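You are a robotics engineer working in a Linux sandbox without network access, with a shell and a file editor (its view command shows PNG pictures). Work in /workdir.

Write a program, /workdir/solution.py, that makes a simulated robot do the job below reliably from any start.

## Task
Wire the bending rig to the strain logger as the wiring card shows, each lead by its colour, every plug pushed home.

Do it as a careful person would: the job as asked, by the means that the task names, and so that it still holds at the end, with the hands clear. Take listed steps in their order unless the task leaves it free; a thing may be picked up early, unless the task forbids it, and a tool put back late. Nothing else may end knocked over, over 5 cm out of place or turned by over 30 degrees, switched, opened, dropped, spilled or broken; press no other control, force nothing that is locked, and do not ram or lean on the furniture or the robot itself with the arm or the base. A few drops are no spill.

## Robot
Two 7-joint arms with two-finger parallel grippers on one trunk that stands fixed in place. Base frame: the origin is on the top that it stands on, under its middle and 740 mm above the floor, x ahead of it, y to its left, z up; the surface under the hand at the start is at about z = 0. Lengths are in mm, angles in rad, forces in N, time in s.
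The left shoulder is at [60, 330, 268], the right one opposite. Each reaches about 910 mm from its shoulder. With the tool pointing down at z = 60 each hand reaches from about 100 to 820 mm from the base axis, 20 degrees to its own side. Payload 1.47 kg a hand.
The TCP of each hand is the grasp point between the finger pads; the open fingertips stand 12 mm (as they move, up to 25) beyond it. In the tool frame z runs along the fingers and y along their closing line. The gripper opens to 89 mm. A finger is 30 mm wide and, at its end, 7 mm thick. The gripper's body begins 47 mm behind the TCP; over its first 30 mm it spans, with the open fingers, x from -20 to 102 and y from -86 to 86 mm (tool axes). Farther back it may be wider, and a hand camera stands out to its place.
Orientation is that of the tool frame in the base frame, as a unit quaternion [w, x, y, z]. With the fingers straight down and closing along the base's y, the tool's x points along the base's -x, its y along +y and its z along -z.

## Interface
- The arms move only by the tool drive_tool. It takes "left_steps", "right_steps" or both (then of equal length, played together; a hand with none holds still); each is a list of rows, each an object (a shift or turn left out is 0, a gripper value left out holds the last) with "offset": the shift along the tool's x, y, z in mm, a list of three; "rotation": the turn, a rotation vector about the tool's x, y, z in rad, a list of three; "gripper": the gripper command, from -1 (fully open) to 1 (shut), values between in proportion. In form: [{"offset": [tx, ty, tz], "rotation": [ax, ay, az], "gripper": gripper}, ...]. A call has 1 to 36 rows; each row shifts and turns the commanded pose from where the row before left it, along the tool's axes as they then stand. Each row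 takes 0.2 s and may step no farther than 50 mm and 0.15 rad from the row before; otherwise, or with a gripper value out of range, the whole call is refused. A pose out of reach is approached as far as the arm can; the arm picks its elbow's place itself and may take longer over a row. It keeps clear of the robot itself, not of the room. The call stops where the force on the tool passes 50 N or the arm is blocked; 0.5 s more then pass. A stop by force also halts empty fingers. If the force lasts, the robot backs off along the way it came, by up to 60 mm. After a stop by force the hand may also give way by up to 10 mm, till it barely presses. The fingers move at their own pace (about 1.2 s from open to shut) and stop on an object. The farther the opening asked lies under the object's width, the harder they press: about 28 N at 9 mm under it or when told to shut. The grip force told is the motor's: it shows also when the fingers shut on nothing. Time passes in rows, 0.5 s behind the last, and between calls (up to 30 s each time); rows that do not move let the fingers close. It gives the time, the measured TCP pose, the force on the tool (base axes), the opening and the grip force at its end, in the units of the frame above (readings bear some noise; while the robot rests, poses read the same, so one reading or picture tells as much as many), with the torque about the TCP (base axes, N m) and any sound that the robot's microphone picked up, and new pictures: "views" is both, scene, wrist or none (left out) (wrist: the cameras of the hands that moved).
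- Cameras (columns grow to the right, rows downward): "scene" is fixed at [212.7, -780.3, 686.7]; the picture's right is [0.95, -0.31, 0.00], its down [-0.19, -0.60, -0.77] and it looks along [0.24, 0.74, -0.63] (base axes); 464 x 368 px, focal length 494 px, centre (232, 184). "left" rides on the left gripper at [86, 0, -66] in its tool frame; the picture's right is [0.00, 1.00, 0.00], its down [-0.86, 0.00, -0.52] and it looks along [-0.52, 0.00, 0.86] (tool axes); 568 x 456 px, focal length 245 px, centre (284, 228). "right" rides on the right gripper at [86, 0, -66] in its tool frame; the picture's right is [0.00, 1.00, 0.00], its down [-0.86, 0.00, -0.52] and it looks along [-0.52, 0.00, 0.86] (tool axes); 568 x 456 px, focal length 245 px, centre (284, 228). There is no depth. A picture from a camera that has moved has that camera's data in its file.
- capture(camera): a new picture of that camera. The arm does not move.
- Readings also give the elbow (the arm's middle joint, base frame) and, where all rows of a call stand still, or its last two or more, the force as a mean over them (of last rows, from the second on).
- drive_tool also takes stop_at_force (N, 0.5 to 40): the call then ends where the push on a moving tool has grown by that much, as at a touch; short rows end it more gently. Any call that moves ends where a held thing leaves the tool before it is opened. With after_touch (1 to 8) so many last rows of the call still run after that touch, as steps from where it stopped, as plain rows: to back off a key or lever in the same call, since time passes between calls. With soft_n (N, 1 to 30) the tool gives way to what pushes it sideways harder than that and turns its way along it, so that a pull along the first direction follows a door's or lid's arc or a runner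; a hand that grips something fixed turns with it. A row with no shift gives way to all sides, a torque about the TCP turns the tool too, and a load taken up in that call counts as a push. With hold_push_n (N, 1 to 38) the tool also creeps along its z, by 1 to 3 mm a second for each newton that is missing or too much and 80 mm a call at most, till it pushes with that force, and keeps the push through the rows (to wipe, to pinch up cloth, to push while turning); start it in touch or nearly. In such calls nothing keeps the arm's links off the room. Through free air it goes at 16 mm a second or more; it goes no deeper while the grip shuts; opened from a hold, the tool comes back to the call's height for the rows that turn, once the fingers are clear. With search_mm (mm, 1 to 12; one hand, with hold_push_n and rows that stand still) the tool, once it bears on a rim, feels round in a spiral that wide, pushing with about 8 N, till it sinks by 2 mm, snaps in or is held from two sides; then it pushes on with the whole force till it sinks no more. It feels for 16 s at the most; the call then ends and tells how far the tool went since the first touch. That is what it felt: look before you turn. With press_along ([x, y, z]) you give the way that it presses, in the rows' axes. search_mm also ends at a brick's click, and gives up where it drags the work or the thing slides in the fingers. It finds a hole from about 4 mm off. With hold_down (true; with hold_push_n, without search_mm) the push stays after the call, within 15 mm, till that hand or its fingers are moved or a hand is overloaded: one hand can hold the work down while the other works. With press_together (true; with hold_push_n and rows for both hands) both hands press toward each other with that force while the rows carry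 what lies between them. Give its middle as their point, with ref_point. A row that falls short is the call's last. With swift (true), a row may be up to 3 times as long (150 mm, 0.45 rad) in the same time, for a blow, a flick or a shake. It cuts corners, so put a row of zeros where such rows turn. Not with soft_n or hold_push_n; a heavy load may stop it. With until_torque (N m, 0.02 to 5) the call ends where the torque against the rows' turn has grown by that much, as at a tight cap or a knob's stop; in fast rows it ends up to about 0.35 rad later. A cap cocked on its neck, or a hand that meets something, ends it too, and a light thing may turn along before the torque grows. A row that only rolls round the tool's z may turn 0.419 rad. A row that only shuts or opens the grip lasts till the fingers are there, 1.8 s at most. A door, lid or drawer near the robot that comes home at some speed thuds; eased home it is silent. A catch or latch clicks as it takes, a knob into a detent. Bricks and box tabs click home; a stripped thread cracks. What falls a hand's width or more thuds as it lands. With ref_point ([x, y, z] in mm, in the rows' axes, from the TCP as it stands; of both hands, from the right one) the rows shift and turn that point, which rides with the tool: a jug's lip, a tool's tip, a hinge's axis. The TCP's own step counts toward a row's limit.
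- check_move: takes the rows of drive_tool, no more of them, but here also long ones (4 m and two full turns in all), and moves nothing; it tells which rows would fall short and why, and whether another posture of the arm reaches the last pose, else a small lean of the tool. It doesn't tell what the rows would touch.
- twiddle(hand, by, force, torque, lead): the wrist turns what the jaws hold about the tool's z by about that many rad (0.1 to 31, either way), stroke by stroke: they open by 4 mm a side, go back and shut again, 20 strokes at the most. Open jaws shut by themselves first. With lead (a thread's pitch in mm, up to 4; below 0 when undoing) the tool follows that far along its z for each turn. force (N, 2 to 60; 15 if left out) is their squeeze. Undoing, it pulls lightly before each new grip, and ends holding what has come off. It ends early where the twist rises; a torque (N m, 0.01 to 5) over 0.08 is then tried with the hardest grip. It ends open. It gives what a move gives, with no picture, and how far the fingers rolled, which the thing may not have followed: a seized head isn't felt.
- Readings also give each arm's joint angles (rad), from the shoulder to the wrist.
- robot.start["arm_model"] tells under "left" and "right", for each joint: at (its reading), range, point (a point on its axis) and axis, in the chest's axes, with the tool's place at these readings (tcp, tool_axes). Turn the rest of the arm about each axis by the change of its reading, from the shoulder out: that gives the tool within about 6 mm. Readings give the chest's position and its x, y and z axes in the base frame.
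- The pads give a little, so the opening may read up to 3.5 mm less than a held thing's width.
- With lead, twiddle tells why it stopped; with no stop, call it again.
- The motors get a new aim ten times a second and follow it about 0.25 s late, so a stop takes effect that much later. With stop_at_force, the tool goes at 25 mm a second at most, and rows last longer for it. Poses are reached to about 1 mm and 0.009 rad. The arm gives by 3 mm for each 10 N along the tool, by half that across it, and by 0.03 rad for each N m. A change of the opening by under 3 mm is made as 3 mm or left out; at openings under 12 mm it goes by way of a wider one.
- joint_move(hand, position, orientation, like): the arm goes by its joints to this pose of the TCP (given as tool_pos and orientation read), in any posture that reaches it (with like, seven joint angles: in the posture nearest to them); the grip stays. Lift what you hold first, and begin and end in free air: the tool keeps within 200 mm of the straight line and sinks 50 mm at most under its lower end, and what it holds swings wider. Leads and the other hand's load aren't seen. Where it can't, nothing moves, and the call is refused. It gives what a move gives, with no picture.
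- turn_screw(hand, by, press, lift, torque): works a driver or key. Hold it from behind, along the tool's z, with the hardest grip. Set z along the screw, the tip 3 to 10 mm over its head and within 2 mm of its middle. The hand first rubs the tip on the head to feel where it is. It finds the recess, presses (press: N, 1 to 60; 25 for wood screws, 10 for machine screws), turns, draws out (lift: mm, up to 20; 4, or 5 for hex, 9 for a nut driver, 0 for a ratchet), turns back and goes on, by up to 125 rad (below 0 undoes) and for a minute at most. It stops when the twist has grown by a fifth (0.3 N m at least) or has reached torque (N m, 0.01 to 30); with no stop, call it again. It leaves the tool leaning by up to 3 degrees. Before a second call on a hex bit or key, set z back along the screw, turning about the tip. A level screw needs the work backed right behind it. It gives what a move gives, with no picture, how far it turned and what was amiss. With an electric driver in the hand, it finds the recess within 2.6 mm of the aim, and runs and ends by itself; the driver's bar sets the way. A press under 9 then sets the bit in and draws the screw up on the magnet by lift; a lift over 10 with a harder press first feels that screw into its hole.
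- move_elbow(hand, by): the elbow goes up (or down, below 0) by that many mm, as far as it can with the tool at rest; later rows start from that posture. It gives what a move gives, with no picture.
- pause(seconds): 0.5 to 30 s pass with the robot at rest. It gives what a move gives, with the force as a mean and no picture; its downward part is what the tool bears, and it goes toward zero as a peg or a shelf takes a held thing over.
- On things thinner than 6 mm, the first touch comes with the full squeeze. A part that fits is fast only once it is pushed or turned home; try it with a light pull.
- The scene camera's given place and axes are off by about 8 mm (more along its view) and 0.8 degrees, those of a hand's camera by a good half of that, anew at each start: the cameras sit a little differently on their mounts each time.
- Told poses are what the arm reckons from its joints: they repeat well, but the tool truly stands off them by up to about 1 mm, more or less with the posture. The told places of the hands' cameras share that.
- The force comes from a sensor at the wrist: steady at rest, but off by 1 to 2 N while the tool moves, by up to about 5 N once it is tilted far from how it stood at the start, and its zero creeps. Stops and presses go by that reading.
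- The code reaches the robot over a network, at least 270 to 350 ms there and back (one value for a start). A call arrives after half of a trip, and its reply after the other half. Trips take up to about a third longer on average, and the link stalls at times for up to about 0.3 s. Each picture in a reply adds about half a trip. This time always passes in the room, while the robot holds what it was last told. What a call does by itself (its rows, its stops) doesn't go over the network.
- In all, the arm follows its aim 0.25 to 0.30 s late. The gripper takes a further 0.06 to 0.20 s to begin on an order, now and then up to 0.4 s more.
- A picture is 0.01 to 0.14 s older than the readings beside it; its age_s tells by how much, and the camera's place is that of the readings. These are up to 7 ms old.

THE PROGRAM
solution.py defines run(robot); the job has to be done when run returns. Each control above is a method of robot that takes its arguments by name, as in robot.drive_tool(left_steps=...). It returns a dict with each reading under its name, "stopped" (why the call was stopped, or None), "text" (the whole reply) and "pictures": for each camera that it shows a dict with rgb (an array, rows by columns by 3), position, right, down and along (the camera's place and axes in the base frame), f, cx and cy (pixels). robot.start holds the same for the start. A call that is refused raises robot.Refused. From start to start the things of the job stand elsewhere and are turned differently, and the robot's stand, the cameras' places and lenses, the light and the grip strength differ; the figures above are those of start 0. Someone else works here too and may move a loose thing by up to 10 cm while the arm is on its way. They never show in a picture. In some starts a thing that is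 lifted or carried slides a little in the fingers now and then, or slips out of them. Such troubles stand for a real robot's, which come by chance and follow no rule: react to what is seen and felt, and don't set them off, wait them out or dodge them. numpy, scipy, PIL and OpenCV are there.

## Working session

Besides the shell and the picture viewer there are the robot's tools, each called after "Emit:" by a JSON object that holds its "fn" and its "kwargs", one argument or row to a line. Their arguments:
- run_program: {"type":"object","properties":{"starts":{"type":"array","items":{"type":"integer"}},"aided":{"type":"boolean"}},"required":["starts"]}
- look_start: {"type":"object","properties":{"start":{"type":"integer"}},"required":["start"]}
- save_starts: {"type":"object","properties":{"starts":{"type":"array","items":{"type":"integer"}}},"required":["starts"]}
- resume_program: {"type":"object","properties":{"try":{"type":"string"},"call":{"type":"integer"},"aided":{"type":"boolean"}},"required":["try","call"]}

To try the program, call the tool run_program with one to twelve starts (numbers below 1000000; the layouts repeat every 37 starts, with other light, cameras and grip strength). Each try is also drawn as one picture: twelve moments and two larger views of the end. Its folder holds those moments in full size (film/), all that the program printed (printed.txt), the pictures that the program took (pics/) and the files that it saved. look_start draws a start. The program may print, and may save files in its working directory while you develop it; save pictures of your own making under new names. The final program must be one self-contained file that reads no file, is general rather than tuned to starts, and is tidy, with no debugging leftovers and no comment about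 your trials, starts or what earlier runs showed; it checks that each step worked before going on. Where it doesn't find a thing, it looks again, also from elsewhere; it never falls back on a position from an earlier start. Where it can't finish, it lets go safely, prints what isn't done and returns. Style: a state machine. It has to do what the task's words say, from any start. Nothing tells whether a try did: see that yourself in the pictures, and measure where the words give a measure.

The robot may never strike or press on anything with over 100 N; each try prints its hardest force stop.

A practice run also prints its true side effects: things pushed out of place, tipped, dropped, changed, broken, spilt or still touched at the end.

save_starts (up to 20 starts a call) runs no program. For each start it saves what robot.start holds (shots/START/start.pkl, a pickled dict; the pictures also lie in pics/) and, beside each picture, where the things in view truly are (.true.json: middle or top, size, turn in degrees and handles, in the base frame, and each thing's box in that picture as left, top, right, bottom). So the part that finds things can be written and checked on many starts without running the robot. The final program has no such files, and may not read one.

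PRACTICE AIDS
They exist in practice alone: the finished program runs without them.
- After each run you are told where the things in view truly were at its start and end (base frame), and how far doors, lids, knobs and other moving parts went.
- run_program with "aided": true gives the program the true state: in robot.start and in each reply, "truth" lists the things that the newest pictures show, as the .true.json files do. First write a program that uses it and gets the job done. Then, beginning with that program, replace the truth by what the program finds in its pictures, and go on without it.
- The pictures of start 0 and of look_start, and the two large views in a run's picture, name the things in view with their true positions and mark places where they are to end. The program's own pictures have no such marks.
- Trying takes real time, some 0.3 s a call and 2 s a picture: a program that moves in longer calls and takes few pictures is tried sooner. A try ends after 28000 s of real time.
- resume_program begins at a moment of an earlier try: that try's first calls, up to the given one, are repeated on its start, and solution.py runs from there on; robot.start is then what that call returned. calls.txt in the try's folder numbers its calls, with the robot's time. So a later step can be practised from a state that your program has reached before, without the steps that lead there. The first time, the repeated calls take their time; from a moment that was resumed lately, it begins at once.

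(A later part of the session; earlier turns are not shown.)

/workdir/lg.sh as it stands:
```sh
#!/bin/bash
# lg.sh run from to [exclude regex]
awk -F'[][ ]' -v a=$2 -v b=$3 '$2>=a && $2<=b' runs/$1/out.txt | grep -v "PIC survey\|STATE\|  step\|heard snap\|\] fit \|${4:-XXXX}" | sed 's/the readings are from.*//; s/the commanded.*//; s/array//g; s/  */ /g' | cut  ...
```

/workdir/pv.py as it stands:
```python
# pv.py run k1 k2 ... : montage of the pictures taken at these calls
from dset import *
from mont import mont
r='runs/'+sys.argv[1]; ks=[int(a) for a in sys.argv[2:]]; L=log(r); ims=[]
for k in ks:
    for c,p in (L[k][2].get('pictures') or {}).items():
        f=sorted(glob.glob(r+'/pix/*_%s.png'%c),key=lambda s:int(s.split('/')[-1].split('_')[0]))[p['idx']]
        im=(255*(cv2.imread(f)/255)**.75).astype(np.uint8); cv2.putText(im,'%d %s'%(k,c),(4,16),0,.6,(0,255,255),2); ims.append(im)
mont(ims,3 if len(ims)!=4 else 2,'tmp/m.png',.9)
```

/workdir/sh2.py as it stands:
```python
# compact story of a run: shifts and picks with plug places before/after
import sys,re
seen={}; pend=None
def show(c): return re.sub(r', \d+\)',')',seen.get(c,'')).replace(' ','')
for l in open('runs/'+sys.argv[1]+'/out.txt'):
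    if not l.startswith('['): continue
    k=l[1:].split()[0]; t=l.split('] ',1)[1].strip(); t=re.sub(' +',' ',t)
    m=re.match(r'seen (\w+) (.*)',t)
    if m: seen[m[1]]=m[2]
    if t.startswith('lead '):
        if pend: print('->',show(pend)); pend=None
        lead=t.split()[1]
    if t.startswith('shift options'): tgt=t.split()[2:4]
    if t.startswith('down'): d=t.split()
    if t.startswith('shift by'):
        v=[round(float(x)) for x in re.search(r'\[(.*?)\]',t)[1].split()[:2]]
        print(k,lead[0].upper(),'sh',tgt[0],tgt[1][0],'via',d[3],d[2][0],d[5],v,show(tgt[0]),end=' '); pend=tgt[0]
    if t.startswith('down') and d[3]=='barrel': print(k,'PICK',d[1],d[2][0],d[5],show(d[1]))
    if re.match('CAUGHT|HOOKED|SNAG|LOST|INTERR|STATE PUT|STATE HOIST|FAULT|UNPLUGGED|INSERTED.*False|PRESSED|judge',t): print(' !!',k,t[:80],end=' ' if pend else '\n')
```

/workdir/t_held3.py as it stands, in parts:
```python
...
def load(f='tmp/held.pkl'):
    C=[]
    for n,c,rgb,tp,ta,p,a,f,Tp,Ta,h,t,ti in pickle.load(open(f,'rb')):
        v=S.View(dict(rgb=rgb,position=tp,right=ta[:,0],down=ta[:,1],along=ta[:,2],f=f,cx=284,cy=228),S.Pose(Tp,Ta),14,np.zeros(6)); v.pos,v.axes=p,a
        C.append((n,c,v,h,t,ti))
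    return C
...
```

```bash
cd /workdir && cat > fs.py <<'E'
import pickle,sys,numpy as np
np.set_printoptions(precision=2,suppress=True,linewidth=200)
f=open(f'runs/{sys.argv[1]}/log.pkl','rb'); L=[]
while True:
    try: L.append(pickle.load(f))
    except EOFError: break
a,b=int(sys.argv[2]),int(sys.argv[3]); h=sys.argv[4] if len(sys.argv)>4 else 'left'
from scipy.spatial.transform import Rotation as R
for k in range(a,b+1):
    n,kw,r=L[k]
    if h+'_tool_pos' not in r: print(k,n); continue
    w,x,y,z=r[h+'_orientation']; M=R.from_quat([x,y,z,w]).as_matrix()
    off=sum((np.array(s.get('offset',[0,0,0])) for s in kw.get(h+'_steps',[])),np.zeros(3))
    print(k,n,'cmd',M@off,'pos',np.array(r[h+'_tool_pos']),'z',M[:,2],'F',np.array(r[h+'_ft_force']),'gap',r[h+'_finger_gap'],r.get('heard'),(r.get('stopped') or '')[:400])
E
python3 fs.py 034_start3709 131 143; echo; python3 fs.py 034_start3700 128 136; echo;  python3 fs.py 034_start3700 289 296; echo; python3 fs.py 034_start54 137 144
```

```text
131 drive_tool cmd [ 2.46 -0.52  0.91] pos [443.4 237.1  60.6] z [ 0.06  0.17 -0.98] F [-7.1  0.   1.8] gap 13.9 None 
132 drive_tool cmd [ 2.47 -0.4   1.15] pos [445.9 236.8  60.8] z [ 0.05  0.17 -0.98] F [-5.4  0.1 -0.7] gap 13.9 None 
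133 drive_tool cmd [-2.41  0.24 -0.78] pos [445.9 236.8  60.7] z [ 0.06  0.17 -0.98] F [-2.7  0.3 -3.3] gap 13.9 None 
134 drive_tool cmd [ 2.49 -0.26  0.79] pos [446.3 236.8  60.8] z [ 0.05  0.17 -0.98] F [-7.1  0.  -1.1] gap 13.9 None 
135 drive_tool cmd [ 2.48 -0.4   0.56] pos [447.1 236.6  61.1] z [ 0.05  0.17 -0.98] F [-9.8  0.9 -1.4] gap 13.9 None 
136 drive_tool cmd [ 2.48 -0.28  0.52] pos [448.1 236.6  61.3] z [ 0.05  0.17 -0.98] F [-13.6   0.2   0.2] gap 13.9 None 
137 drive_tool cmd [ 2.47 -0.49  0.82] pos [448.9 236.5  61.1] z [ 0.04  0.17 -0.98] F [-16.1   0.9   0.5] gap 13.9 None 
138 drive_tool cmd [ 2.47 -0.41  0.89] pos [449.3 236.5  61.2] z [ 0.04  0.17 -0.98] F [-20.9   0.3   1.2] gap 13.9 None 
139 drive_tool cmd [ 2.45 -0.62  1.03] pos [450.7 236.3  61.1] z [ 0.04  0.17 -0.98] F [-19.6   0.9  -1.1] gap 13.9 None 
140 drive_tool cmd [ 2.45 -0.48  0.64] pos [453.9 236.4  60.2] z [ 0.06  0.17 -0.98] F [ -9.8   0.1 -12.1] gap 13.9 snap 
141 drive_tool cmd [-4.36  0.45 -1.42] pos [454.6 236.3  60.4] z [ 0.06  0.17 -0.98] F [-10.7  -1.2  -4. ] gap 13.9 None stopped in row 3 (left hand): the force on the tool passed its limit at 50 N (the readings are from after the stop); the commanded pose is now the measured one
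142 drive_tool cmd [0. 0. 0.] pos [454.7 236.1  60.6] z [ 0.06  0.17 -0.98] F [-0.3 -0.5  0.5] gap 25.7 None 
143 drive_tool cmd [ 0.09 -0.   45.  ] pos [454.4 236.1 105.4] z [ 0.06  0.17 -0.98] F [ 0.  -0.4  0. ] gap 25.7 None 

128 drive_tool cmd [ 3.65 -0.53 -0.05] pos [419.  181.2  58.6] z [ 0.01 -0.   -1.  ] F [ 0.  -0.2  0. ] gap 13.4 None 
129 drive_tool cmd [16.44 -0.4  -0.52] pos [432.4 181.2  57.4] z [-0.01  0.   -1.  ] F [-0.7 -0.3 -2.6] gap 13.4 None stopped in row 12 (left hand): the force on the tool changed by as much as was asked; the commanded pose now lies on the row's line, as far along as the tool got
130 drive_tool cmd [ 2.5  -0.03  0.8 ] pos [432.4 181.2  57.4] z [-0.01  0.   -1.  ] F [-3.6  1.1 -3.1] gap 13.4 None 
131 drive_tool cmd [2.5  0.19 0.2 ] pos [434.  181.   57.6] z [ 0. -0. -1.] F [-17.2   3.2   2. ] gap 13.4 None 
132 drive_tool cmd [2.49 0.54 1.25] pos [435.5 180.9  58.2] z [ 0.02  0.   -1.  ] F [-1.5 -1.6 -4.7] gap 13.4 None 
133 drive_tool cmd [ 2.5  -0.35 -0.11] pos [436.2 181.1  58.3] z [ 0.03 -0.   -1.  ] F [-1.7  0.1 -0.5] gap 13.1 snap stopped in row 1 (left hand): the force on the tool passed its limit at 50 N (the readings are from after the stop); the commanded pose is now the measured one
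134 drive_tool cmd [-0.77  0.01 -0.24] pos [436.2 181.1  58.2] z [ 0.03 -0.01 -1.  ] F [ 2.7 -1.2 -1.5] gap 13.1 None 
135 drive_tool cmd [0. 0. 0.] pos [435.3 181.3  58.2] z [ 0.03 -0.   -1.  ] F [ 0.7 -0.1  0.3] gap 26.2 None 
136 drive_tool cmd [-0.09  0.09 45.  ] pos [435.5 180.9 103. ] z [ 0.03 -0.   -1.  ] F [0.4 0.3 0.1] gap 26.2 None 

289 drive_tool cmd [ 2.5  -0.04  0.72] pos [431.7 137.1  60.7] z [ 0.02 -0.   -1.  ] F [-9.9 -0.1 -0.6] gap 13.4 None 
290 drive_tool cmd [ 2.5  -0.09  0.68] pos [432.3 137.   60.4] z [ 0.02  0.   -1.  ] F [-14.4   1.    0. ] gap 13.4 None 
291 drive_tool cmd [2.5  0.12 0.79] pos [432.3 137.   60.4] z [ 0.02  0.   -1.  ] F [-19.5   1.2   2.3] gap 13.4 None 
292 drive_tool cmd [2.51 0.14 1.25] pos [432.5 137.   60.5] z [ 0.01  0.   -1.  ] F [-21.5  -0.2  -0.8] gap 13.4 None 
293 drive_tool cmd [ 2.48 -0.12  0.72] pos [437.2 136.5  60. ] z [ 0.04  0.   -1.  ] F [ 5.2 -3.8 -7.4] gap 13.4 snap stopped in row 3 (left hand): the force on the tool passed its limit at 52 N (the readings are from after the stop); the commanded pose is now the measured one
294 drive_tool cmd [0. 0. 0.] pos [436.4 136.3  60.1] z [ 0.03  0.   -1.  ] F [-8.9 -0.8 10.8] gap 13.4 None 
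295 drive_tool cmd [0. 0. 0.] pos [436.1 136.4  60. ] z [ 0.04  0.   -1.  ] F [-0.3 -0.2  0.3] gap 26.2 None 
296 drive_tool cmd [ 0.18 -0.09 45.  ] pos [435.9 136.7 104.8] z [ 0.03  0.   -1.  ] F [-0.6 -0.2 -0.2] gap 26.2 None 

137 drive_tool cmd [ 2.5  -0.15  0.35] pos [464.9 177.9  60.4] z [ 0.02  0.09 -1.  ] F [-11.8   1.1  -0.6] gap 13.5 None 
138 drive_tool cmd [ 2.5  -0.03  0.67] pos [465.6 178.   60.4] z [ 0.02  0.09 -1.  ] F [-15.4   1.2  -0.7] gap 13.5 None 
139 drive_tool cmd [ 2.5  -0.05  0.65] pos [466.4 177.8  60.5] z [ 0.02  0.09 -1.  ] F [-19.6   1.5   2. ] gap 13.5 None 
140 drive_tool cmd [ 2.51 -0.03  1.19] pos [468.4 177.9  60.9] z [ 0.01  0.09 -1.  ] F [-19.6   0.9  -0.7] gap 13.5 None 
141 drive_tool cmd [ 2.48 -0.14  0.72] pos [470.5 177.7  59.7] z [ 0.04  0.09 -1.  ] F [ -8.2  -1.5 -13.7] gap 13.5 snap 
142 drive_tool cmd [-3.64  0.17 -1.17] pos [471.5 177.9  60. ] z [ 0.04  0.08 -1.  ] F [-3.5  0.9  0.6] gap 13.5 None stopped in row 1 (left hand): the force on the tool passed its limit at 50 N (the readings are from after the stop); the commanded pose is now the measured one
143 drive_tool cmd [0. 0. 0.] pos [471.4 177.9  59.8] z [ 0.04  0.08 -1.  ] F [-0.2  0.2  0.2] gap 26.5 None 
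144 drive_tool cmd [ 0.27 -0.19 45.  ] pos [471.4 177.4 104.4] z [ 0.04  0.09 -1.  ] F [ 0.   0.2 -0.1] gap 26.5 None 
```

```bash
cd /workdir && python3 sh2.py 034_start3706 | cut -c1-200
```

```text
116 B sh blue l via ends l 1.31 [-72, 15] [(365,57,84),(292,-466,-98)] -> [(296,74,94),(297,-450,-100)]
137 B sh white r via ends l 1.0 [-77, 238] [(339,226,88),(380,-286,-69)] -> [(261,470,89),(368,-46,-61)]
161 B sh white r via ends l 2.75 [-63, -13] [(261,470,89),(368,-46,-61)] -> [(259,460,96),(305,-63,-81)]
184 B sh blue r via ends r 1.0 [-2, -24] [(289,88,101),(301,-429,-98)] -> [(290,72,100),(298,-453,-98)]
207 B sh white r via ends r 1.07 [22, 10] [(258,460,96),(296,-63,-89)] -> [(255,470,99),(316,-57,-84)]
227 PICK blue l 0.15 [(295,74,111),(298,-449,-95)]
233 PICK blue r 0.0 [(295,74,111),(298,-449,-95)]
 !! 243 STATE PUT_DOWN
319 B sh blue l via ends l 1.01 [-19, 14] [(278,46,118)] -> [(262,62,118)]
345 B sh white r via ends r 2.19 [-22, -10] [(258,471,97),(317,-57,-83)] -> [(259,457,98),(294,-68,-88)]
367 B sh white r via ends r 1.05 [-130, 0] [(259,457,98),(294,-68,-88)] -> [(264,425,97),(162,-71,-111)]
385 B sh blue l via cord l 2.79 [32, -99] [(234,104,90)] -> [(253,13,101)]
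402 PICK blue l 0.67 [(253,13,101)]
420 B sh blue l via cord l 2.21 [63, -13] [(258,22,90)] -> [(330,22,80)]
436 PICK blue l 0.0 [(330,22,80)]
472 Y sh yellow r via ends r 1.36 [-42, -73] [(377,148,85),(365,-378,-93)] -> [(375,69,89),(322,-453,-94)]
494 Y sh yellow l via ends l 1.3 [-40, 18] [(375,69,89),(322,-453,-94)] -> [(332,89,88),(324,-437,-97)]
511 PICK yellow l 0.0 [(332,89,88),(324,-437,-97)]
517 PICK yellow r 1.3 [(332,89,88),(324,-437,-97)]
 !! 543 STATE PUT_DOWN
565 Y sh yellow r via ends r 1.0 [24, 5] [(257,-288,-47)] -> [(278,-288,-41)]
587 Y sh yellow r via ends r 1.02 [-19, 14] [(278,-288,-41)] -> [(256,-288,-44)]
603 PICK yellow r 2.0 [(256,-288,-44)]
640 PICK green l 0.0 [(266,58,92),(277,-424,-135)]
646 PICK green r 0.0 [(266,58,92),(277,-424,-135)]
736 O sh orange r via ends r 1.36 [29, -33] [(223,152,89),(213,-374,-91)] -> [(220,116,84),(243,-408,-89)]
753 PICK orange r 0.0 [(220,116,84),(243,-408,-89)]
759 PICK orange l 0.0 [(220,116,84),(243,-408,-89)]
820 R sh red r via ends r 1.73 [43, -48] [(154,125,93),(177,-401,-87)] -> [(156,72,94),(221,-451,-82)]
837 PICK red l 0.0 [(156,72,94),(221,-451,-82)]
843 PICK red r 0.0 [(156,72,94),(221,-451,-82)]
902 W sh white r via ends r 1.01 [-63, -13] [(300,377,106),(195,-116,-120)] -> [(304,341,90),(131,-130,-131)]
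919 PICK white r 0.0 [(304,341,90),(131,-130,-131)]
925 PICK white l 0.0 [(304,341,90),(131,-130,-131)]
 !! 935 STATE PUT_DOWN
 !! 942 STATE PUT_DOWN
963 W sh white r via ends r 1.3 [40, -18] [(190,107,77),(232,-367,-93)] -> [(192,103,96),(273,-386,-95)]
988 W sh white l via ends l 1.0 [7, 23] [(192,103,96),(273,-386,-95)] -> [(206,120,89),(272,-380,-92)]
1011 W sh white l via ends l 1.0 [-2, 24] [(206,120,89),(272,-380,-92)] -> [(206,143,82),(270,-363,-90)]
1028 PICK white l 0.0 [(206,143,82),(270,-363,-90)]
1034 PICK white r 0.1 [(206,143,82),(270,-363,-90)]
 !! 1073 INSERTED white left False [-8.6 -0.2 0.3]
 !! 1094 judge white left 2 []
 !! 1199 judge white left 2 [np.float64(6.249999999999995), np.float64(6.5000000000000195
 !! 1208 judge white right 2 [np.float64(1.4020429366470395e-14), np.float64(1.4020429366
 !! 1222 PRESSED white left True 19.52
```

View /workdir/runs/034_start3706/film.png

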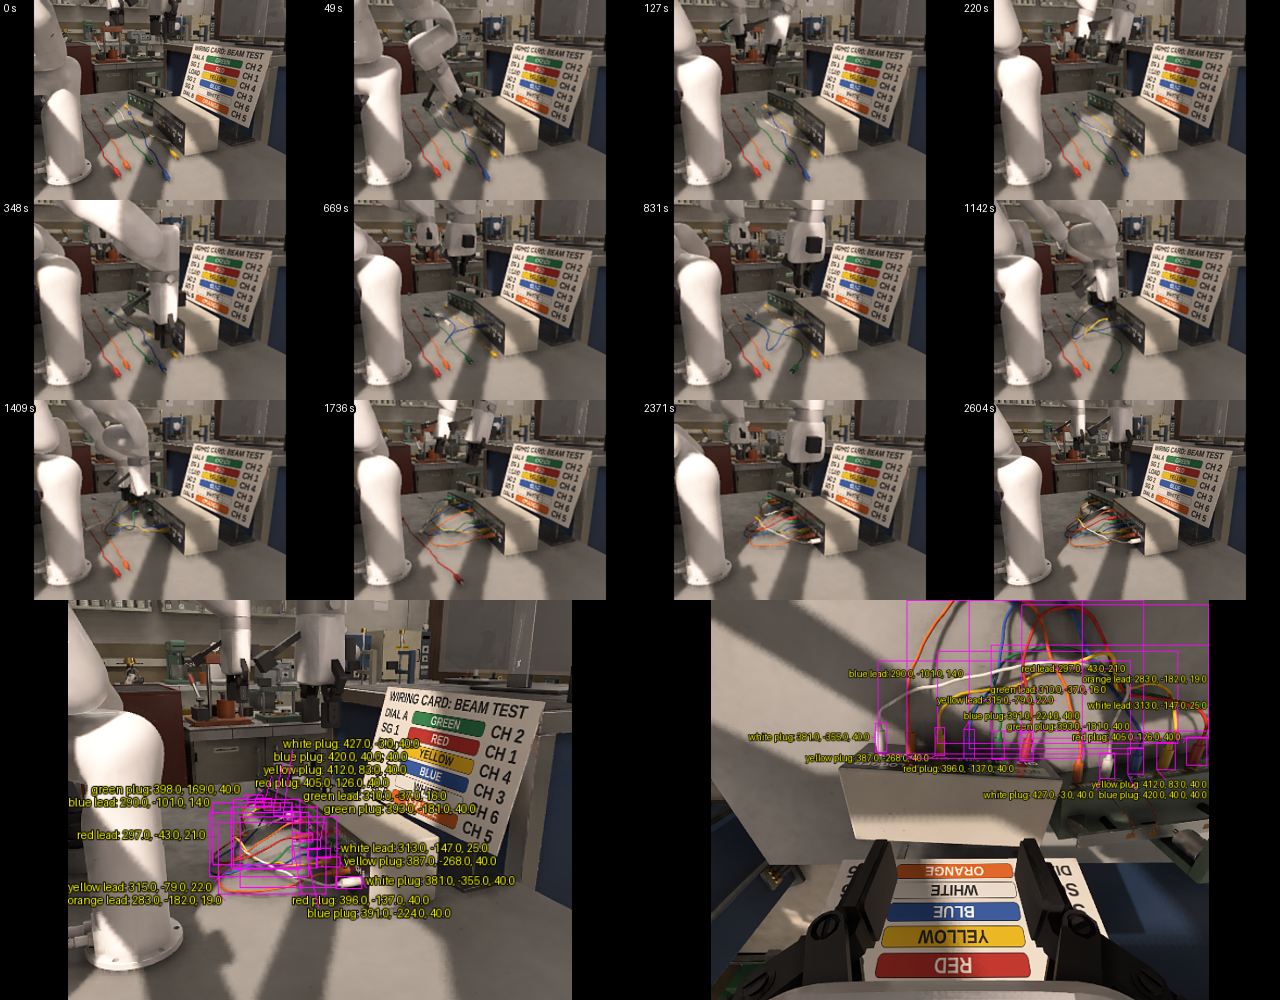

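```bash
cd /workdir && W=210 ./lg.sh 034_start3706 236 246; grep "^\[24[23] " runs/034_start3706/out.txt | grep fit; echo; W=210 ./lg.sh 034_start3706 538 545; grep "^\[54[23] " runs/034_start3706/out.txt | grep fit; echo; W=210 ./lg.sh 034_start3706 925 945; grep "^\[9[34][0-9] " runs/034_start3706/out.txt | grep fit; echo; W=210 ./lg.sh 034_start3706 1040 1235
```

```text
[240 474] tilt blue left 0.0 [ 0. -5. 5.]
[241 474] tilt blue right 0.0 [ 0. 5. 10.]
[243 485] PIC held blue left track True [-0.4 -0. 0. ] hold [-6.1 0. 22.6] seen [-5.2 -0.3 24.4] -8.82 0.42 gap 14.0 
[243 485] fit blue False -13.1

[539 1145] INSERTED yellow left True [-2.4 -1.4 -4.3]
[543 1151] PIC held yellow right track True [ 0.1 -0.2 0. ] hold [-6.6 -0. 20.3] seen [-5.9 -0.6 21.8] -2.09 0.55 gap 13.6 
[543 1151] fit yellow False -6.37

[925 1930] down white left barrel cost 0.0 touched True off [0.3 0.2 0.1] [0.3 0. 0.8]
[927 1933] gap 13.6 [ 0.6 0. -0.1] 27.6
[932 1938] tilt white right 15.0 [15. 10. 5.]
[933 1938] tilt white left 0.0 [ 0. -5. 5.]
[935 1954] PIC held white right track True [ 0. -0.3 0. ] hold [-7.7 -0. 20.4] seen [-8. -0.1 20. ] -3.83 0.48 gap 13.6 
[942 1977] PIC held white left track True [-0.6 -0.5 0. ] hold [-6.8 0. 21.1] seen [-4.9 -0. 22.5] -7.39 0.54 gap 13.6 
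[935 1954] fit white False -7.24
[942 1977] fit white False -9.86

[1041 2206] tilt white left 0.0 [ 0. -5. 5.]
[1042 2206] tilt white right 15.0 [15. 10. 5.]
[1044 2218] PIC held white left track True [ 0. -0.2 0. ] hold [-7. 0. 21.3] seen [-7.4 0. 20.6] 5.5 0.43 gap 13.6 
[1047 2225] feel (0, 0) 11.36 [-1.4 0.5 0.1]
[1051 2231] RIM 10.96
[1054 2236] feel (0, 1.5) 11.39 [-1.5 0.2 0.6]
[1058 2242] RIM 11.11
[1061 2247] feel (0, -1.5) 7.92 [ 0.6 1.2 -1.8]
[1073 2266] INSERTED white left False [-8.6 -0.2 0.3]
[1077 2272] PIC held white right track True [ 0. -0.2 0. ] hold [-6.9 -0. 20.8] seen [-3.3 -0.4 21.3] 4.46 0.49 gap 13.6 
[1080 2280] feel (0, 0) 4.65 [ 0.2 1.5 -1.4]
[1086 2289] INSERTED white right True [-2. -0.4 -5.4]
[1090 2294] PIC press white left None
[1094 2299] judge white left 2 []
[1100 2308] seen white [(429, 14, 11, 77)]
[1100 2308] lead white w
[1100 2308] choose white left None 9.63
[1101 2308] shift options white left 272 [('cord', 'l', 'l', 2.1, 7.3)]
[1104 2320] down white left cord cost 2.15 touched True off [ 1.6 -0.8 32.4] [-0.7 1. 3.1]
[1113 2338] seen white [(429, 14, 10, 77)]
[1113 2338] lead white w
[1113 2338] choose white left None 9.01
[1114 2338] shift options white left 283 [('cord', 'l', 'l', 3.1, 6.0)]
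[1117 2350] down white left cord cost 3.12 touched True off [ 1. -0. 13.9] [0.4 0.5 2.7]
[1126 2370] seen white [(429, 14, 12, 76)]
[1126 2370] lead white w
[1126 2370] choose white left None 9.1
[1127 2370] shift options white left 294 [('cord', 'l', 'l', 4.2, 5.1)]
[1130 2381] down white left cord cost 4.15 touched True off [ 1.5 0.3 32.8] [-0.7 0.7 3.2]
[1139 2400] seen white [(429, 13, 11, 79)]
[1139 2400] lead white w
[1139 2400] choose white left None 9.09
[1140 2400] shift options white left 296 [('cord', 'l', 'l', 6.0, 3.3)]
[1143 2412] down white left cord cost 5.97 touched True off [ 0.6 -0.4 11.4] [0.6 0.7 2.6]
[1152 2431] seen white [(430, 15, 12, 78)]
[1152 2431] lead white w
[1152 2431] choose white left None 7.49
[1153 2431] shift options white left 320 [('cord', 'l', 'l', 6.2, 3.2)]
[1156 2441] down white left cord cost 6.15 touched True off [ 0.8 0.4 34.3] [-0.3 1.3 3. ]
[1165 2460] seen white [(427, 14, 12, 79)]
[1165 2460] lead white w
[1165 2460] choose white left None 10.55
[1166 2460] shift options white left 310 [('cord', 'l', 'l', 8.2, 1.4)]
[1169 2470] down white left cord cost 8.15 touched True off [ 1.3 -0.4 31. ] [0.1 1.2 3. ]
[1178 2489] seen white [(429, 14, 12, 79)]
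[1178 2489] lead white w
[1178 2489] choose white left None 8.9
[1179 2489] shift options white left 323 [('cord', 'l', 'l', 8.4, 1.1)]
[1182 2504] down white left cord cost 8.37 touched True off [ 0.7 -0.3 5. ] [-0.2 1.2 2.6]
[1191 2524] seen white [(430, 15, 9, 64)]
[1191 2524] lead white w
[1191 2524] choose white left None 7.74
[1191 2524] shift options white left 346 []
[1193 2531] PIC inspect left True
[1193 2531] seat green True -0.25 0.7
[1193 2531] seat red True -0.75 0.79
[1193 2531] seat yellow True 0.25 0.77
[1195 2534] PIC inspect left True
[1195 2534] seat blue True -0.0 0.7
[1195 2534] seat white False 6.25 0.68
[1199 2539] judge white left 2 [np.float64(6.249999999999995), np.float64(6.5000000000000195)]
[1199 2539] seat orange True -1.0 0.77
[1202 2548] PIC inspect right True
[1202 2548] seat red True 0.0 0.77
[1202 2548] seat green True 0.25 0.69
[1202 2548] seat blue True -0.25 0.72
[1204 2550] PIC inspect right True
[1204 2550] seat yellow True 0.0 0.77
[1204 2550] seat orange True 0.25 0.79
[1204 2550] seat white True None None
[1208 2555] judge white right 2 [np.float64(1.4020429366470395e-14), np.float64(1.4020429366470395e-14)]
[1210 2560] PIC press white left 6.0
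[1222 2581] PRESSED white left True 19.52
[1226 2587] PIC inspect left True
[1226 2587] seat green True -0.25 0.7
[1226 2587] seat red True -0.0 0.78
[1226 2587] seat yellow True 0.25 0.75
[1228 2590] PIC inspect left True
[1228 2590] seat blue True -0.5 0.71
[1228 2590] seat white True 0.0 0.56
[1228 2590] seat orange True -0.25 0.78
[1231 2598] PIC inspect right True
[1231 2598] seat red True 0.0 0.78
[1231 2598] seat green True -0.0 0.7
[1231 2598] seat blue True -0.5 0.72
[1233 2601] PIC inspect right True
[1233 2601] seat yellow True -0.0 0.76
[1233 2601] seat orange True 0.25 0.81
[1233 2601] seat white True 0.25 0.33
[1234 2604] END real 5471 cpu 236
```

```bash
cd /workdir && cat pz.py | head -30; python3 pv.py 034_start3706 1090 1092 1094 1195 1197 1199; grep -n "def socketed_plug" -A40 parts/30_plugs.py
```

```text
# pz.py run:k ... : zoomed lower middle of the pictures (held plug)
from dset import *
from mont import mont
ims=[]
for a in sys.argv[1:]:
    r,k=a.split(':'); r='runs/'+r; k=int(k); L=log(r)
    for c,p in (L[k][2].get('pictures') or {}).items():
        f=sorted(glob.glob(r+'/pix/*_%s.png'%c),key=lambda s:int(s.split('/')[-1].split('_')[0]))[p['idx']]
        im=(255*(cv2.imread(f)/255)**.7).astype(np.uint8)[180:380,174:394]; im=cv2.resize(im,None,fx=2,fy=2,interpolation=cv2.INTER_CUBIC); cv2.putText(im,a,(4,16),0,.6,(0,255,255),2); ims.append(im)
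mont(ims,3,'tmp/m.png',1)
234:def socketed_plug(view, colour, seat):
235-    """The plug in a socket, which stands out from its seat if it is not home; None if there is none."""
236-    gaps, aside = (grid.ravel() for grid in np.meshgrid(np.arange(-3, 12, 0.25), np.arange(-1.5, 2, 0.5)))
237-    centres = seat.along(-gaps) + np.outer(aside, leftward(seat.yaw))
238-    centre = centres[rim_merit(view, centres, seat.axis).argmax()]
239-    score = plug_evidence(view, colour, centre[None], seat.axis[None], 1.2)[0, :8].mean()
240-    return Plug(centre, seat.axis, score) if score > 0.3 else None
241-
242-
243-def held_plug(view, expected):
244-    """The plug between the fingers, in the tool frame; it may have slid or tipped since it was taken."""
245-    def placed(trials):
246-        pitch = trials[..., 3]
247-        return trials[..., :3], np.stack([-np.cos(pitch), 0 * pitch, np.sin(pitch)], axis=-1)
248-
249-    def merit(trials, step=0.8):
250-        centres, axes = placed(trials)
251-        strain = np.log1p(((trials - start) / [1.5, 1, 1.5, deg(4)]) ** 2).sum(axis=1)
252-        return rim_merit(view, view.tool.to_base(centres), axes @ view.tool.axes.T, step) - 0.012 * strain
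253-
254-    start = np.r_[expected.centre, np.arcsin(expected.axis[2])]
255-    trials = start + list(itertools.product(np.arange(-15, 16, 1.5), [0], range(-6, 6), deg(range(-15, 25, 3))))
256-    rough = trials[np.argsort(-merit(trials, 1.2))[:8]]
257-    best, score = max((climb(merit, trial, (0.7, 0.4, 0.5, deg(2)), 25) for trial in rough), key=lambda fit: fit[1])
258-    return Plug(*placed(best), score)
```

View /workdir/tmp/m.png

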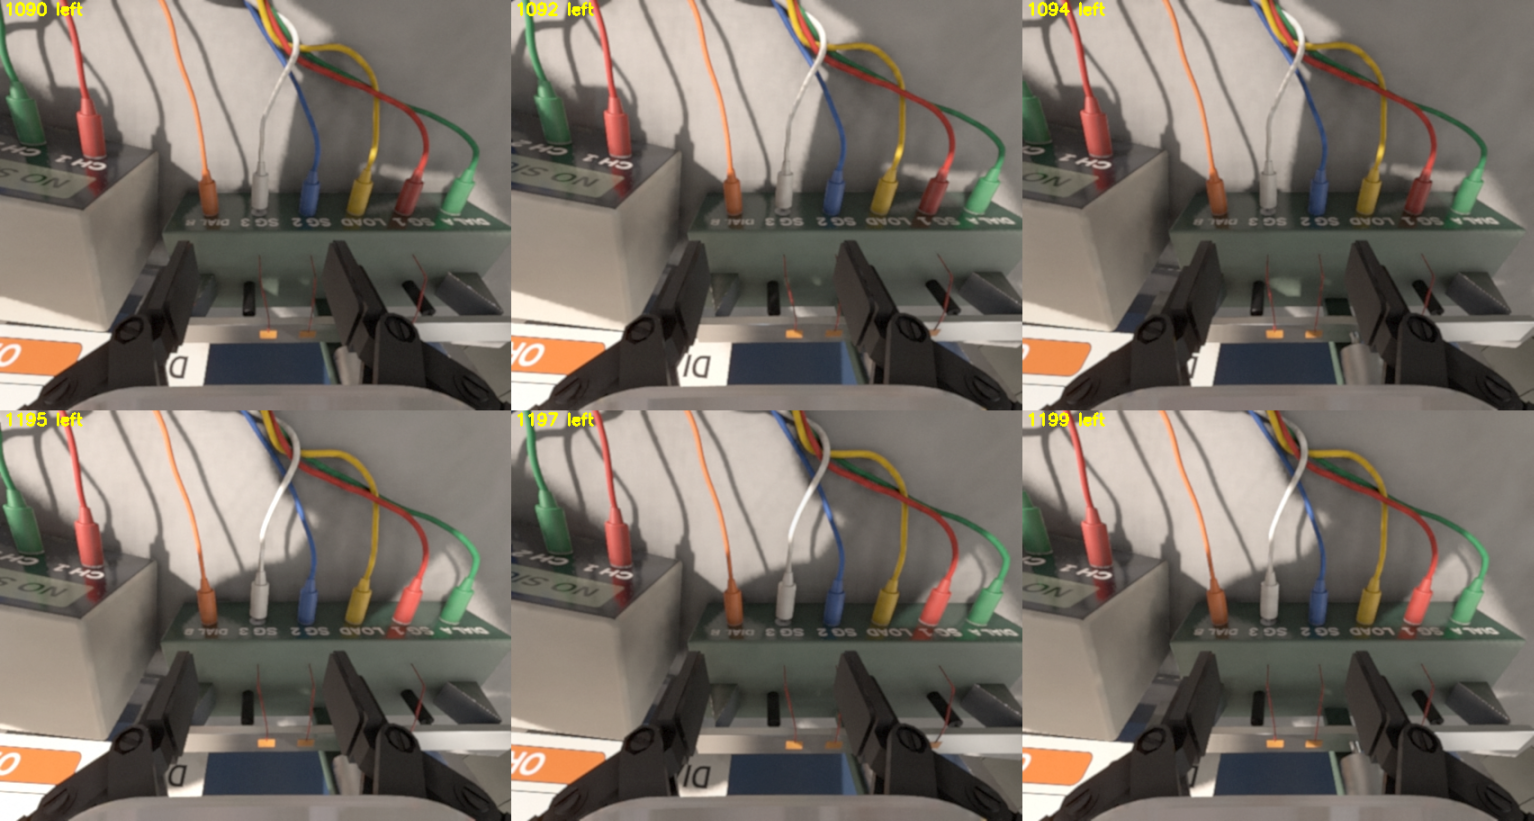

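```bash
cd /workdir && sed -n 1,233p parts/30_plugs.py
```

```text
# ---------------------------------------------------------------- plugs and cords

HUES = {"red": (-25, 10.5), "orange": (10.5, 34), "yellow": (34, 85), "green": (110, 175), "blue": (195, 255)}
COLOURS = (*HUES, "white")
CORD_STRIDE = 6.0       # between the points of a traced cord


def colour_maps(rgb):
    """For each lead colour a picture in which that colour stands out bright."""
    rgb = blur(rgb, 0.5) + 3
    level = rgb.mean(axis=2)
    light = 0.45 * np.log(level + 10) - 0.2 * np.log(285 - level)
    tint = rgb / level[..., None]
    greyish = (np.ptp(tint, axis=2) < 0.3) & (level > 60) & (level < 235)
    red, green, blue = np.moveaxis(rgb, 2, 0)
    if greyish.any():
        rgb = rgb / np.median(tint[greyish], axis=0)
    hue = (cv2.cvtColor(rgb / 255, cv2.COLOR_RGB2HSV)[..., 0] + 60) % 360 - 60
    strength = np.ptp(rgb, axis=2) / (rgb.max(axis=2) + 40)
    maps = {colour: strength * ((hue > low) & (hue <= high)) for colour, (low, high) in HUES.items()}
    bleached = (red > 250) & (blue > 0.66 * green)      # in full sun orange pales till it looks like yellow
    maps["orange"] += maps["yellow"] * bleached
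    maps["yellow"] *= ~bleached | (green > 254)
    plain = cv2.erode(((strength < 0.13) & (level > 50)).astype(np.float32), disc(1))
    filling = (blur(light * plain, 4) + 1e-3 * light) / (blur(plain, 4) + 1e-3)
    return {**maps, "white": np.where(plain > 0, light, np.minimum(filling, light + 0.25) - 0.02)}


@dataclass
class Plug:
    """The middle of a plug's barrel and the way that its pin points."""
    centre: np.ndarray
    axis: np.ndarray
    score: float = 0.0

    @property
    def yaw(self):
        return np.arctan2(self.axis[1], self.axis[0])

    def along(self, distance):
        return self.centre + np.multiply.outer(distance, self.axis)

    def distance(self, points):
        along = (points - self.centre) @ self.axis
        radial = np.linalg.norm(points - self.along(along), axis=-1)
        q = np.stack([along, radial], axis=-1)
        return np.minimum(block_distance(q, (-BARREL_END, -99), (BARREL_END, PLUG_RADIUS)),
                          block_distance(q, (-BOOT_END, -99), (PIN_TIP, 3)))

    def corners(self):
        across = leftward(self.yaw)
        return np.array([self.along(a) + b * across + c * np.cross(self.axis, across)
                         for a, b, c in itertools.product((-BOOT_END, BARREL_END), (-8, 8), (-8, 8))])


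def outline_probes(step):
    """Pairs of points just in and outside a plug's outline, four pairs for each of its parts.

    A point is (along the axis, sideways, bulge of a rim).
    """
    flank = np.array([2.0, 5.5, 9.0, 12.5])
    parts = [[((end * a, side * (PLUG_RADIUS - step), 0), (end * a, side * (PLUG_RADIUS + step), 0)) for a in flank]
             for end in (1, -1) for side in (1, -1)]
    for end, sideways in ((1, (-4.6, -3.2, 3.2, 4.6)), (-1, (-5.9, -5.2, 5.2, 5.9))):
        parts.append([tuple((end * (BARREL_END + out * 1.3 * step), s, end * np.sqrt(PLUG_RADIUS ** 2 - s * s))
                            for out in (-1, 1)) for s in sideways])
    parts.append([((a, side * 2, 0), (a, side * 14, 0)) for a in (-8, 8) for side in (1, -1)])
    parts.append([((a, 0, -2), (a - 3, side * 8, -2)) for a in (-20, -23) for side in (1, -1)])
    parts.append([((a, 0, 0), (a, side * 5.5, 0)) for a in (-31, -37) for side in (1, -1)])
    return np.array(parts)


def plug_evidence(view, colour, centres, axes, step):
    """How clearly each part of the outline shows (-1 to 1), for many supposed plugs at once."""
    sight = unit(centres - view.pos)
    sideways = unit(np.cross(axes, sight))
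    bulge = np.cross(axes, sideways) * np.sign(np.sum(axes * sight, axis=1, keepdims=True))
    probes = outline_probes(step)
    points = centres[:, None] + probes.reshape(-1, 3) @ np.stack([axes, sideways, bulge], axis=1)
    pixels = view.project(points).reshape(len(centres), *probes.shape[:3], 2)
    values = read_pixels(view.colours[colour], pixels)
    rise = (values[..., 0] - values[..., 1]) * view.within(pixels).all(axis=-1)
    return (rise / (np.abs(rise) + 0.08)).mean(axis=2)


def outline_merit(view, colour, centres, axes, step=None):
    """The mean evidence, in which the weakest parts count double."""
    parts = plug_evidence(view, colour, centres, axes, step or 1.2 * max(view.grain(centres[0]), 1))
    return np.sort(parts, axis=1) @ np.array([2, 2, 2, 1, 1, 1, 1, 1, 1]) / 12


def climb(merit, start, steps, rounds):
    """Pattern search for the highest merit, which is asked of many trial vectors at once."""
    best, steps = np.asarray(start, float), np.asarray(steps, float)
    moves = np.array(list(itertools.product((0, -1, 1), repeat=len(best))))
    for _ in range(rounds):
        merits = merit(best + moves * steps)
        if merits.argmax() == 0:
            steps = steps / 2
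        else:
            best = best + moves[merits.argmax()] * steps
    return best, merits.max()


def follow_cord(view, colour, plug, length):
    """Points along the cord that leaves a lying plug, and how clearly it shows at each."""
    bends = deg([0, -7, 7, -15, 15])
    ways = plug.along(np.array([[-BOOT_END]]))
    shown, yaws, totals = np.zeros((1, 0)), np.array([plug.yaw + np.pi]), np.zeros(1)
    for count in range(int(length / CORD_STRIDE)):
        parent = np.repeat(np.arange(len(ways)), len(bends))
        bend = np.tile(bends, len(ways))
        yaws = yaws[parent] + bend
        points = ways[parent, -1] + CORD_STRIDE * heading(yaws)
        points[:, 2] = max(PLUG_RADIUS - 0.5 * count, CORD_RADIUS + 1)
        sideways = unit(np.cross(heading(yaws), points - view.pos)) * (CORD_RADIUS + 1.5 * view.grain(points[0]))
        pixels = view.project(points[:, None] + sideways[:, None] * np.array([[0], [1], [-1]]))
        values = read_pixels(view.colours[colour], pixels)
        ridge = np.maximum(values[:, 0] - values[:, 1:].max(axis=1), 0)
        ridge = np.where(view.within(pixels).all(axis=1), ridge / (ridge + 0.05), 0.3)
        totals = totals[parent] + ridge - 1.5 * bend ** 2
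        keep = np.argsort(-totals)[:40]
        ways = np.concatenate([ways[parent], points[:, None]], axis=1)[keep]
        shown = np.column_stack([shown[parent], ridge])[keep]
        yaws, totals = yaws[keep], totals[keep]
    return ways[0, 1:], shown[0]


def pin_evidence(view, plug):
    """How clearly a thin line, bright or dark, continues the barrel (0 to 1)."""
    sideways = unit(np.cross(plug.axis, plug.centre - view.pos))
    step = 1.2 + view.grain(plug.centre)
    across = np.add.outer([-0.8, 0, 0.8], [0, step, -step])
    points = plug.along(np.arange(20.0, 28.0))[:, None, None] + across[..., None] * sideways
    values = np.log(view.sample(view.rgb, points).mean(axis=-1) + 20)
    rises = values[..., :1] - values[..., 1:]
    line = np.maximum(np.maximum(rises.min(axis=2), -rises.max(axis=2)).max(axis=1), 0)
    return (line / (line + 0.08)).mean()


def coloured_share(view, plug):
    points = plug.along(np.arange(-12, 13, 3))[:, None] + np.outer([-3, 0, 3], leftward(plug.yaw))
    return np.mean(np.max([view.sample(view.colours[hue], points) for hue in HUES], axis=0) > 0.17)


def lying_plugs(view, colour, solids, middle, reach):
    """Plugs of one colour that lie within reach of middle, the clearest first."""
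    x, y = np.meshgrid(np.arange(max(middle[0] - reach, 40), min(middle[0] + reach, 640), 2.0),
                       np.arange(middle[1] - reach, middle[1] + reach, 2.0))
    grid = np.dstack([x, y, np.full_like(x, PLUG_RADIUS)])
    free = view.sample(view.unhidden * ~view.cover(solids, 1), grid) > 0.99
    free &= np.hypot(x - SHOULDER[0], np.abs(y) - SHOULDER[1]) > FOOT_RADIUS
    flat = view.sample(view.colours[colour], grid)
    if colour == "white":
        slopes = np.array(np.gradient(blur(flat, 0.6))) * cv2.erode(free.astype(np.uint8), disc(2))
        slopes /= np.hypot(*slopes) + 0.03
        blobs = -blur(np.gradient(slopes[0], axis=0) + np.gradient(slopes[1], axis=1), 2.0)
        rows, cols = peaks(blobs * free, 3, 0.02, 50)
    else:
        rows, cols = peaks(blur(cv2.morphologyEx(flat, cv2.MORPH_OPEN, disc(2)) * free, 2.0) * free, 5, 0.06, 8)

    def merit(trials, step=None):
        centres = np.column_stack([trials[:, :2], np.full(len(trials), PLUG_RADIUS)])
        return outline_merit(view, colour, centres, heading(trials[:, 2]), step)

    offsets = np.array([[*(along * heading(yaw) + side * leftward(yaw))[:2], yaw]
                        for yaw in np.arange(30) * deg(12) for along in (-10, -5, 0, 5, 10) for side in (-1.5, 1.5)])
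    rough = []
    for spot in grid[rows, cols]:
        trials = offsets + [*spot[:2], 0]
        merits = merit(trials, 2.5)
        rough.append((merits.max(), trials[merits.argmax()]))
    found = []
    for _, start in sorted(rough, key=lambda entry: -entry[0])[:7]:
        for flip in (0, np.pi):
            best, outline = climb(merit, start + [0, 0, flip], (1.5, 1.5, deg(5)), 12)
            if outline > 0.15:
                plug = Plug(np.r_[best[:2], PLUG_RADIUS], heading(best[2]))
                cord, beyond = (follow_cord(view, colour, each, 60)[1].mean()
                                for each in (plug, Plug(plug.along(4), -plug.axis)))
                plug.score = (min(0.55 * outline + 0.3 * cord + 0.15 * pin_evidence(view, plug), outline + 0.1 * cord)
                              - 0.5 * max(beyond - 0.33, 0) - 0.3 * (colour == "white") * coloured_share(view, plug))
                found.append(plug)
    return distinct(sorted(found, key=lambda plug: -plug.score))


def distinct(plugs):
    kept = []
    for plug in plugs:
        if all(np.linalg.norm(plug.centre - other.centre) > 25 for other in kept):
            kept.append(plug)
    return kept


def rim_merit(view, centres, axes, step=0.8):
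    """How well edges in the picture match the rims of barrel and boot, for supposed plugs seen from behind."""
    top, flanks = np.linspace(-75, 75, 16), np.r_[np.linspace(95, 135, 8), np.linspace(-135, -95, 8)]
    angles = deg([top, top, flanks, top, top])[..., None]
    stations = np.array([BARREL_END, -BARREL_END, -BARREL_END, -BARREL_END, -BOOT_END])[:, None, None]
    radii = np.array([7, 6.9, 6.35, 4.6, 3])[:, None, None]
    centres, axes = centres[:, None, None], axes[..., None, None, :]
    sideways = unit(np.cross(axes, centres - view.pos))
    facing = np.cross(axes, sideways)
    rim, onward = (view.project(centres + stations * axes + radii * (np.sin(a) * sideways + np.cos(a) * facing))
                   for a in (angles, angles + 0.01))
    normal = unit(onward - rim)[..., ::-1] * [step, -step]
    edge = np.linalg.norm(read_pixels(view.logs, rim + normal) - read_pixels(view.logs, rim - normal), axis=-1)
    return (edge / (edge + 0.3)).mean(axis=2) @ [0.3, 0.2, 0.25, 0.12, 0.13]


def plug_colour(view, plug):
    """The colour of a plug, from the well-lit ends of its barrel and boot."""
    points = plug.along(np.array([-25.0, -23.0, 11.0, 13.0])) + np.outer([2, 2, 6, 6], UP)
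    shares = {colour: view.sample(view.colours[colour], points).mean() for colour in HUES}
    return max(shares, key=shares.get) if max(shares.values()) > 0.13 else "white"


def fouled(view, colour, plug):
    """Whether the cord of another lead lies on a held plug's barrel or hangs on its pin."""
    _, sideways, down = view.tool.axes.T
    across = np.linspace(-5, 5, 9)[:, None]
    barrel, pin = (plug.along(np.arange(*stretch))[:, None] + across * sideways for stretch in ((-14, 14), (16, 29)))
    barrel, pin = barrel - np.sqrt(PLUG_RADIUS ** 2 - across ** 2) * down, pin - 3 * down
    rgb = view.sample(view.rgb, barrel)
    level = rgb.mean(axis=-1)
    whitish = (np.ptp(rgb, axis=-1) < 0.22 * rgb.max(axis=-1)) & (level > 1.3 * np.median(level))
    return (colour != "white" and whitish.mean() > 0.15
            or any((view.sample(view.colours[hue], part) > 0.22).mean() > share
                   for hue in HUES if hue != colour for part, share in ((barrel, 0.15), (pin, 0.07))))
```

```bash
cd /workdir && sed -n 258,400p parts/30_plugs.py; cat dset.py; cat t_card.py
```

```text
    return Plug(*placed(best), score)
import pickle,glob,re,sys,cv2,numpy as np,json
import glob as _g
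def load_parts(names=None):
    G={'__name__':'sol'}
    import types
    m=types.ModuleType('sol'); sys.modules['sol']=m
    src=''.join(open(f).read() for f in sorted(_g.glob('/workdir/parts/[0-9]*.py')))
    m.__dict__['trace']=lambda *a:None
    open('/workdir/tmp/_all.py','w').write(src)
    exec(compile(src,'/workdir/tmp/_all.py','exec'),m.__dict__); return m
S=load_parts()
from scipy.spatial.transform import Rotation
def log(run):
    L=[];f=open(run+'/log.pkl','rb')
    while True:
        try: L.append(pickle.load(f))
        except EOFError: break
    return L
def pose(r,h):
    w,x,y,z=r[h+'_orientation']; return S.Pose(np.array(r[h+'_tool_pos'],float),Rotation.from_quat([x,y,z,w]).as_matrix())
def views(run,mounts=None,ks=None):
    "list of dict(k,hand,view,truth,tag)"
    L=log(run); tags={}
    for l in open(run+'/out.txt'):
        m=re.match(r'\[(\d+) \d+\] PIC (.*?)( left| right|$)',l)
        if m: tags[int(m[1])]=m[2]
    if mounts is None:
        try: mounts=pickle.load(open(run+'/cal.pkl','rb'))[0]
        except Exception: mounts={h:np.zeros(6) for h in S.HANDS}
    out=[];rd={}
    for k,(n,kw,r) in enumerate(L):
        rd.update(r)
        for c,p in (r.get('pictures') or {}).items():
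            if c=='scene' or ks is not None and k not in ks: continue
            f=sorted(glob.glob(run+'/pix/*_%s.png'%c),key=lambda s:int(s.split('/')[-1].split('_')[0]))[p['idx']]
            p=dict(p,rgb=cv2.imread(f)[...,::-1])
            out.append(dict(k=k,hand=c,view=S.View(p,pose(rd,c),rd[c+'_finger_gap'],mounts[c]),truth=r.get('truth'),tag=tags.get(k,''),file=f))
    return out
def insts(run):
    pl=pickle.load(open(run+'/cal.pkl','rb'))[1]
    return [S.Instrument('rig',pl['left']),S.Instrument('logger',pl['right'])]
RUNS=['/workdir/runs/010_start%d'%i for i in (1,2,3,5,6,7,12,13,16,19,24,26)]
np.set_printoptions(precision=1,suppress=True,linewidth=200)
import os; os.environ['OMP_NUM_THREADS']=os.environ['OPENBLAS_NUM_THREADS']='1'
from dset import *
from multiprocessing import Pool
TRUE=dict(green=(0,1),red=(1,0),yellow=(2,3),blue=(3,2),white=(4,5),orange=(5,4)); T=np.array([TRUE[c] for c in S.COLOURS]).T
DEG=[(0,1,0,1),(.7,1,2,1),(1.0,.7,3,1),(.6,.45,3,1),(.6,1.6,2,1),(.6,1,2,1.12),(.6,1,2,.89)]
def one(r):
    cv2.setNumThreads(1); txt=open(r+'/out.txt').read(); g=np.random.default_rng(0)
    k1=int(re.search(r'\[(\d+) \d+\] STATE READ_CARD',txt)[1])
    cal=re.findall(r'cal (\w+) .*?\[(.*?)\] \[(.*?)\]',txt)
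    mounts={h:np.array(m.split(),float)/[1,1,1,57,57,57] for h,m,p in cal}
    I=[S.Instrument(k,np.array(p.split(),float)/[1,1,57.3]) for k,(h,m,p) in zip(('rig','logger'),cal)]; out=[]
    for b,gain,n,cast in DEG:
        V=views(r,mounts,range(k1+20))
        for d in V:
            v=d['view']; v.rgb=np.clip((S.blur(v.rgb,b) if b else v.rgb)*gain*[cast,1,1/cast]+g.normal(0,n+1e-9,v.rgb.shape),0,255).astype(np.float32)
        for h,i in zip(S.HANDS,I): i.labels=S.label_pictures([d['view'] for d in V if d['k']<=k1 and d['hand']==h and d['view'].opening<80],i)
        s=[]
        for d in [d for d in V if d['tag'].startswith('card')][:2]:
            a=S.card_reading(d['view'],I)
            if a is None: s.append('--%d%s'%(len(list(S.card_layouts(d['view']))),''.join(c[0] for c in S.HUES if not S.colour_bars(d['view'],c)))); continue
            p,f,m=zip(*map(S.best_pairing,a)); s.append('%s%02d/%d'%('' if (np.array(p)==T).all() else 'WRONG',1000*min(m),100*np.sort(f)[:,:2].mean()))
            if not b:
                H=list(S.card_layouts(d['view']))[0][1]; e=cv2.perspectiveTransform(np.array([[[-100.,80],[100,80]]]),H)[0]; pos=d['view'].pos+d['view'].ray(e.mean(0))*200*d['view'].focal/np.linalg.norm(e[0]-e[1])
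        out.append(' '.join(s))
    return '%-16s %s %s | %s'%(r[5:],I[1].place[:2].round(),pos.round(),' | '.join(out))
if __name__=='__main__':
    for l in Pool(2).imap(one,sum((sorted(glob.glob('runs/'+a+'*')) for a in sys.argv[1:]),[])): print(l)
```

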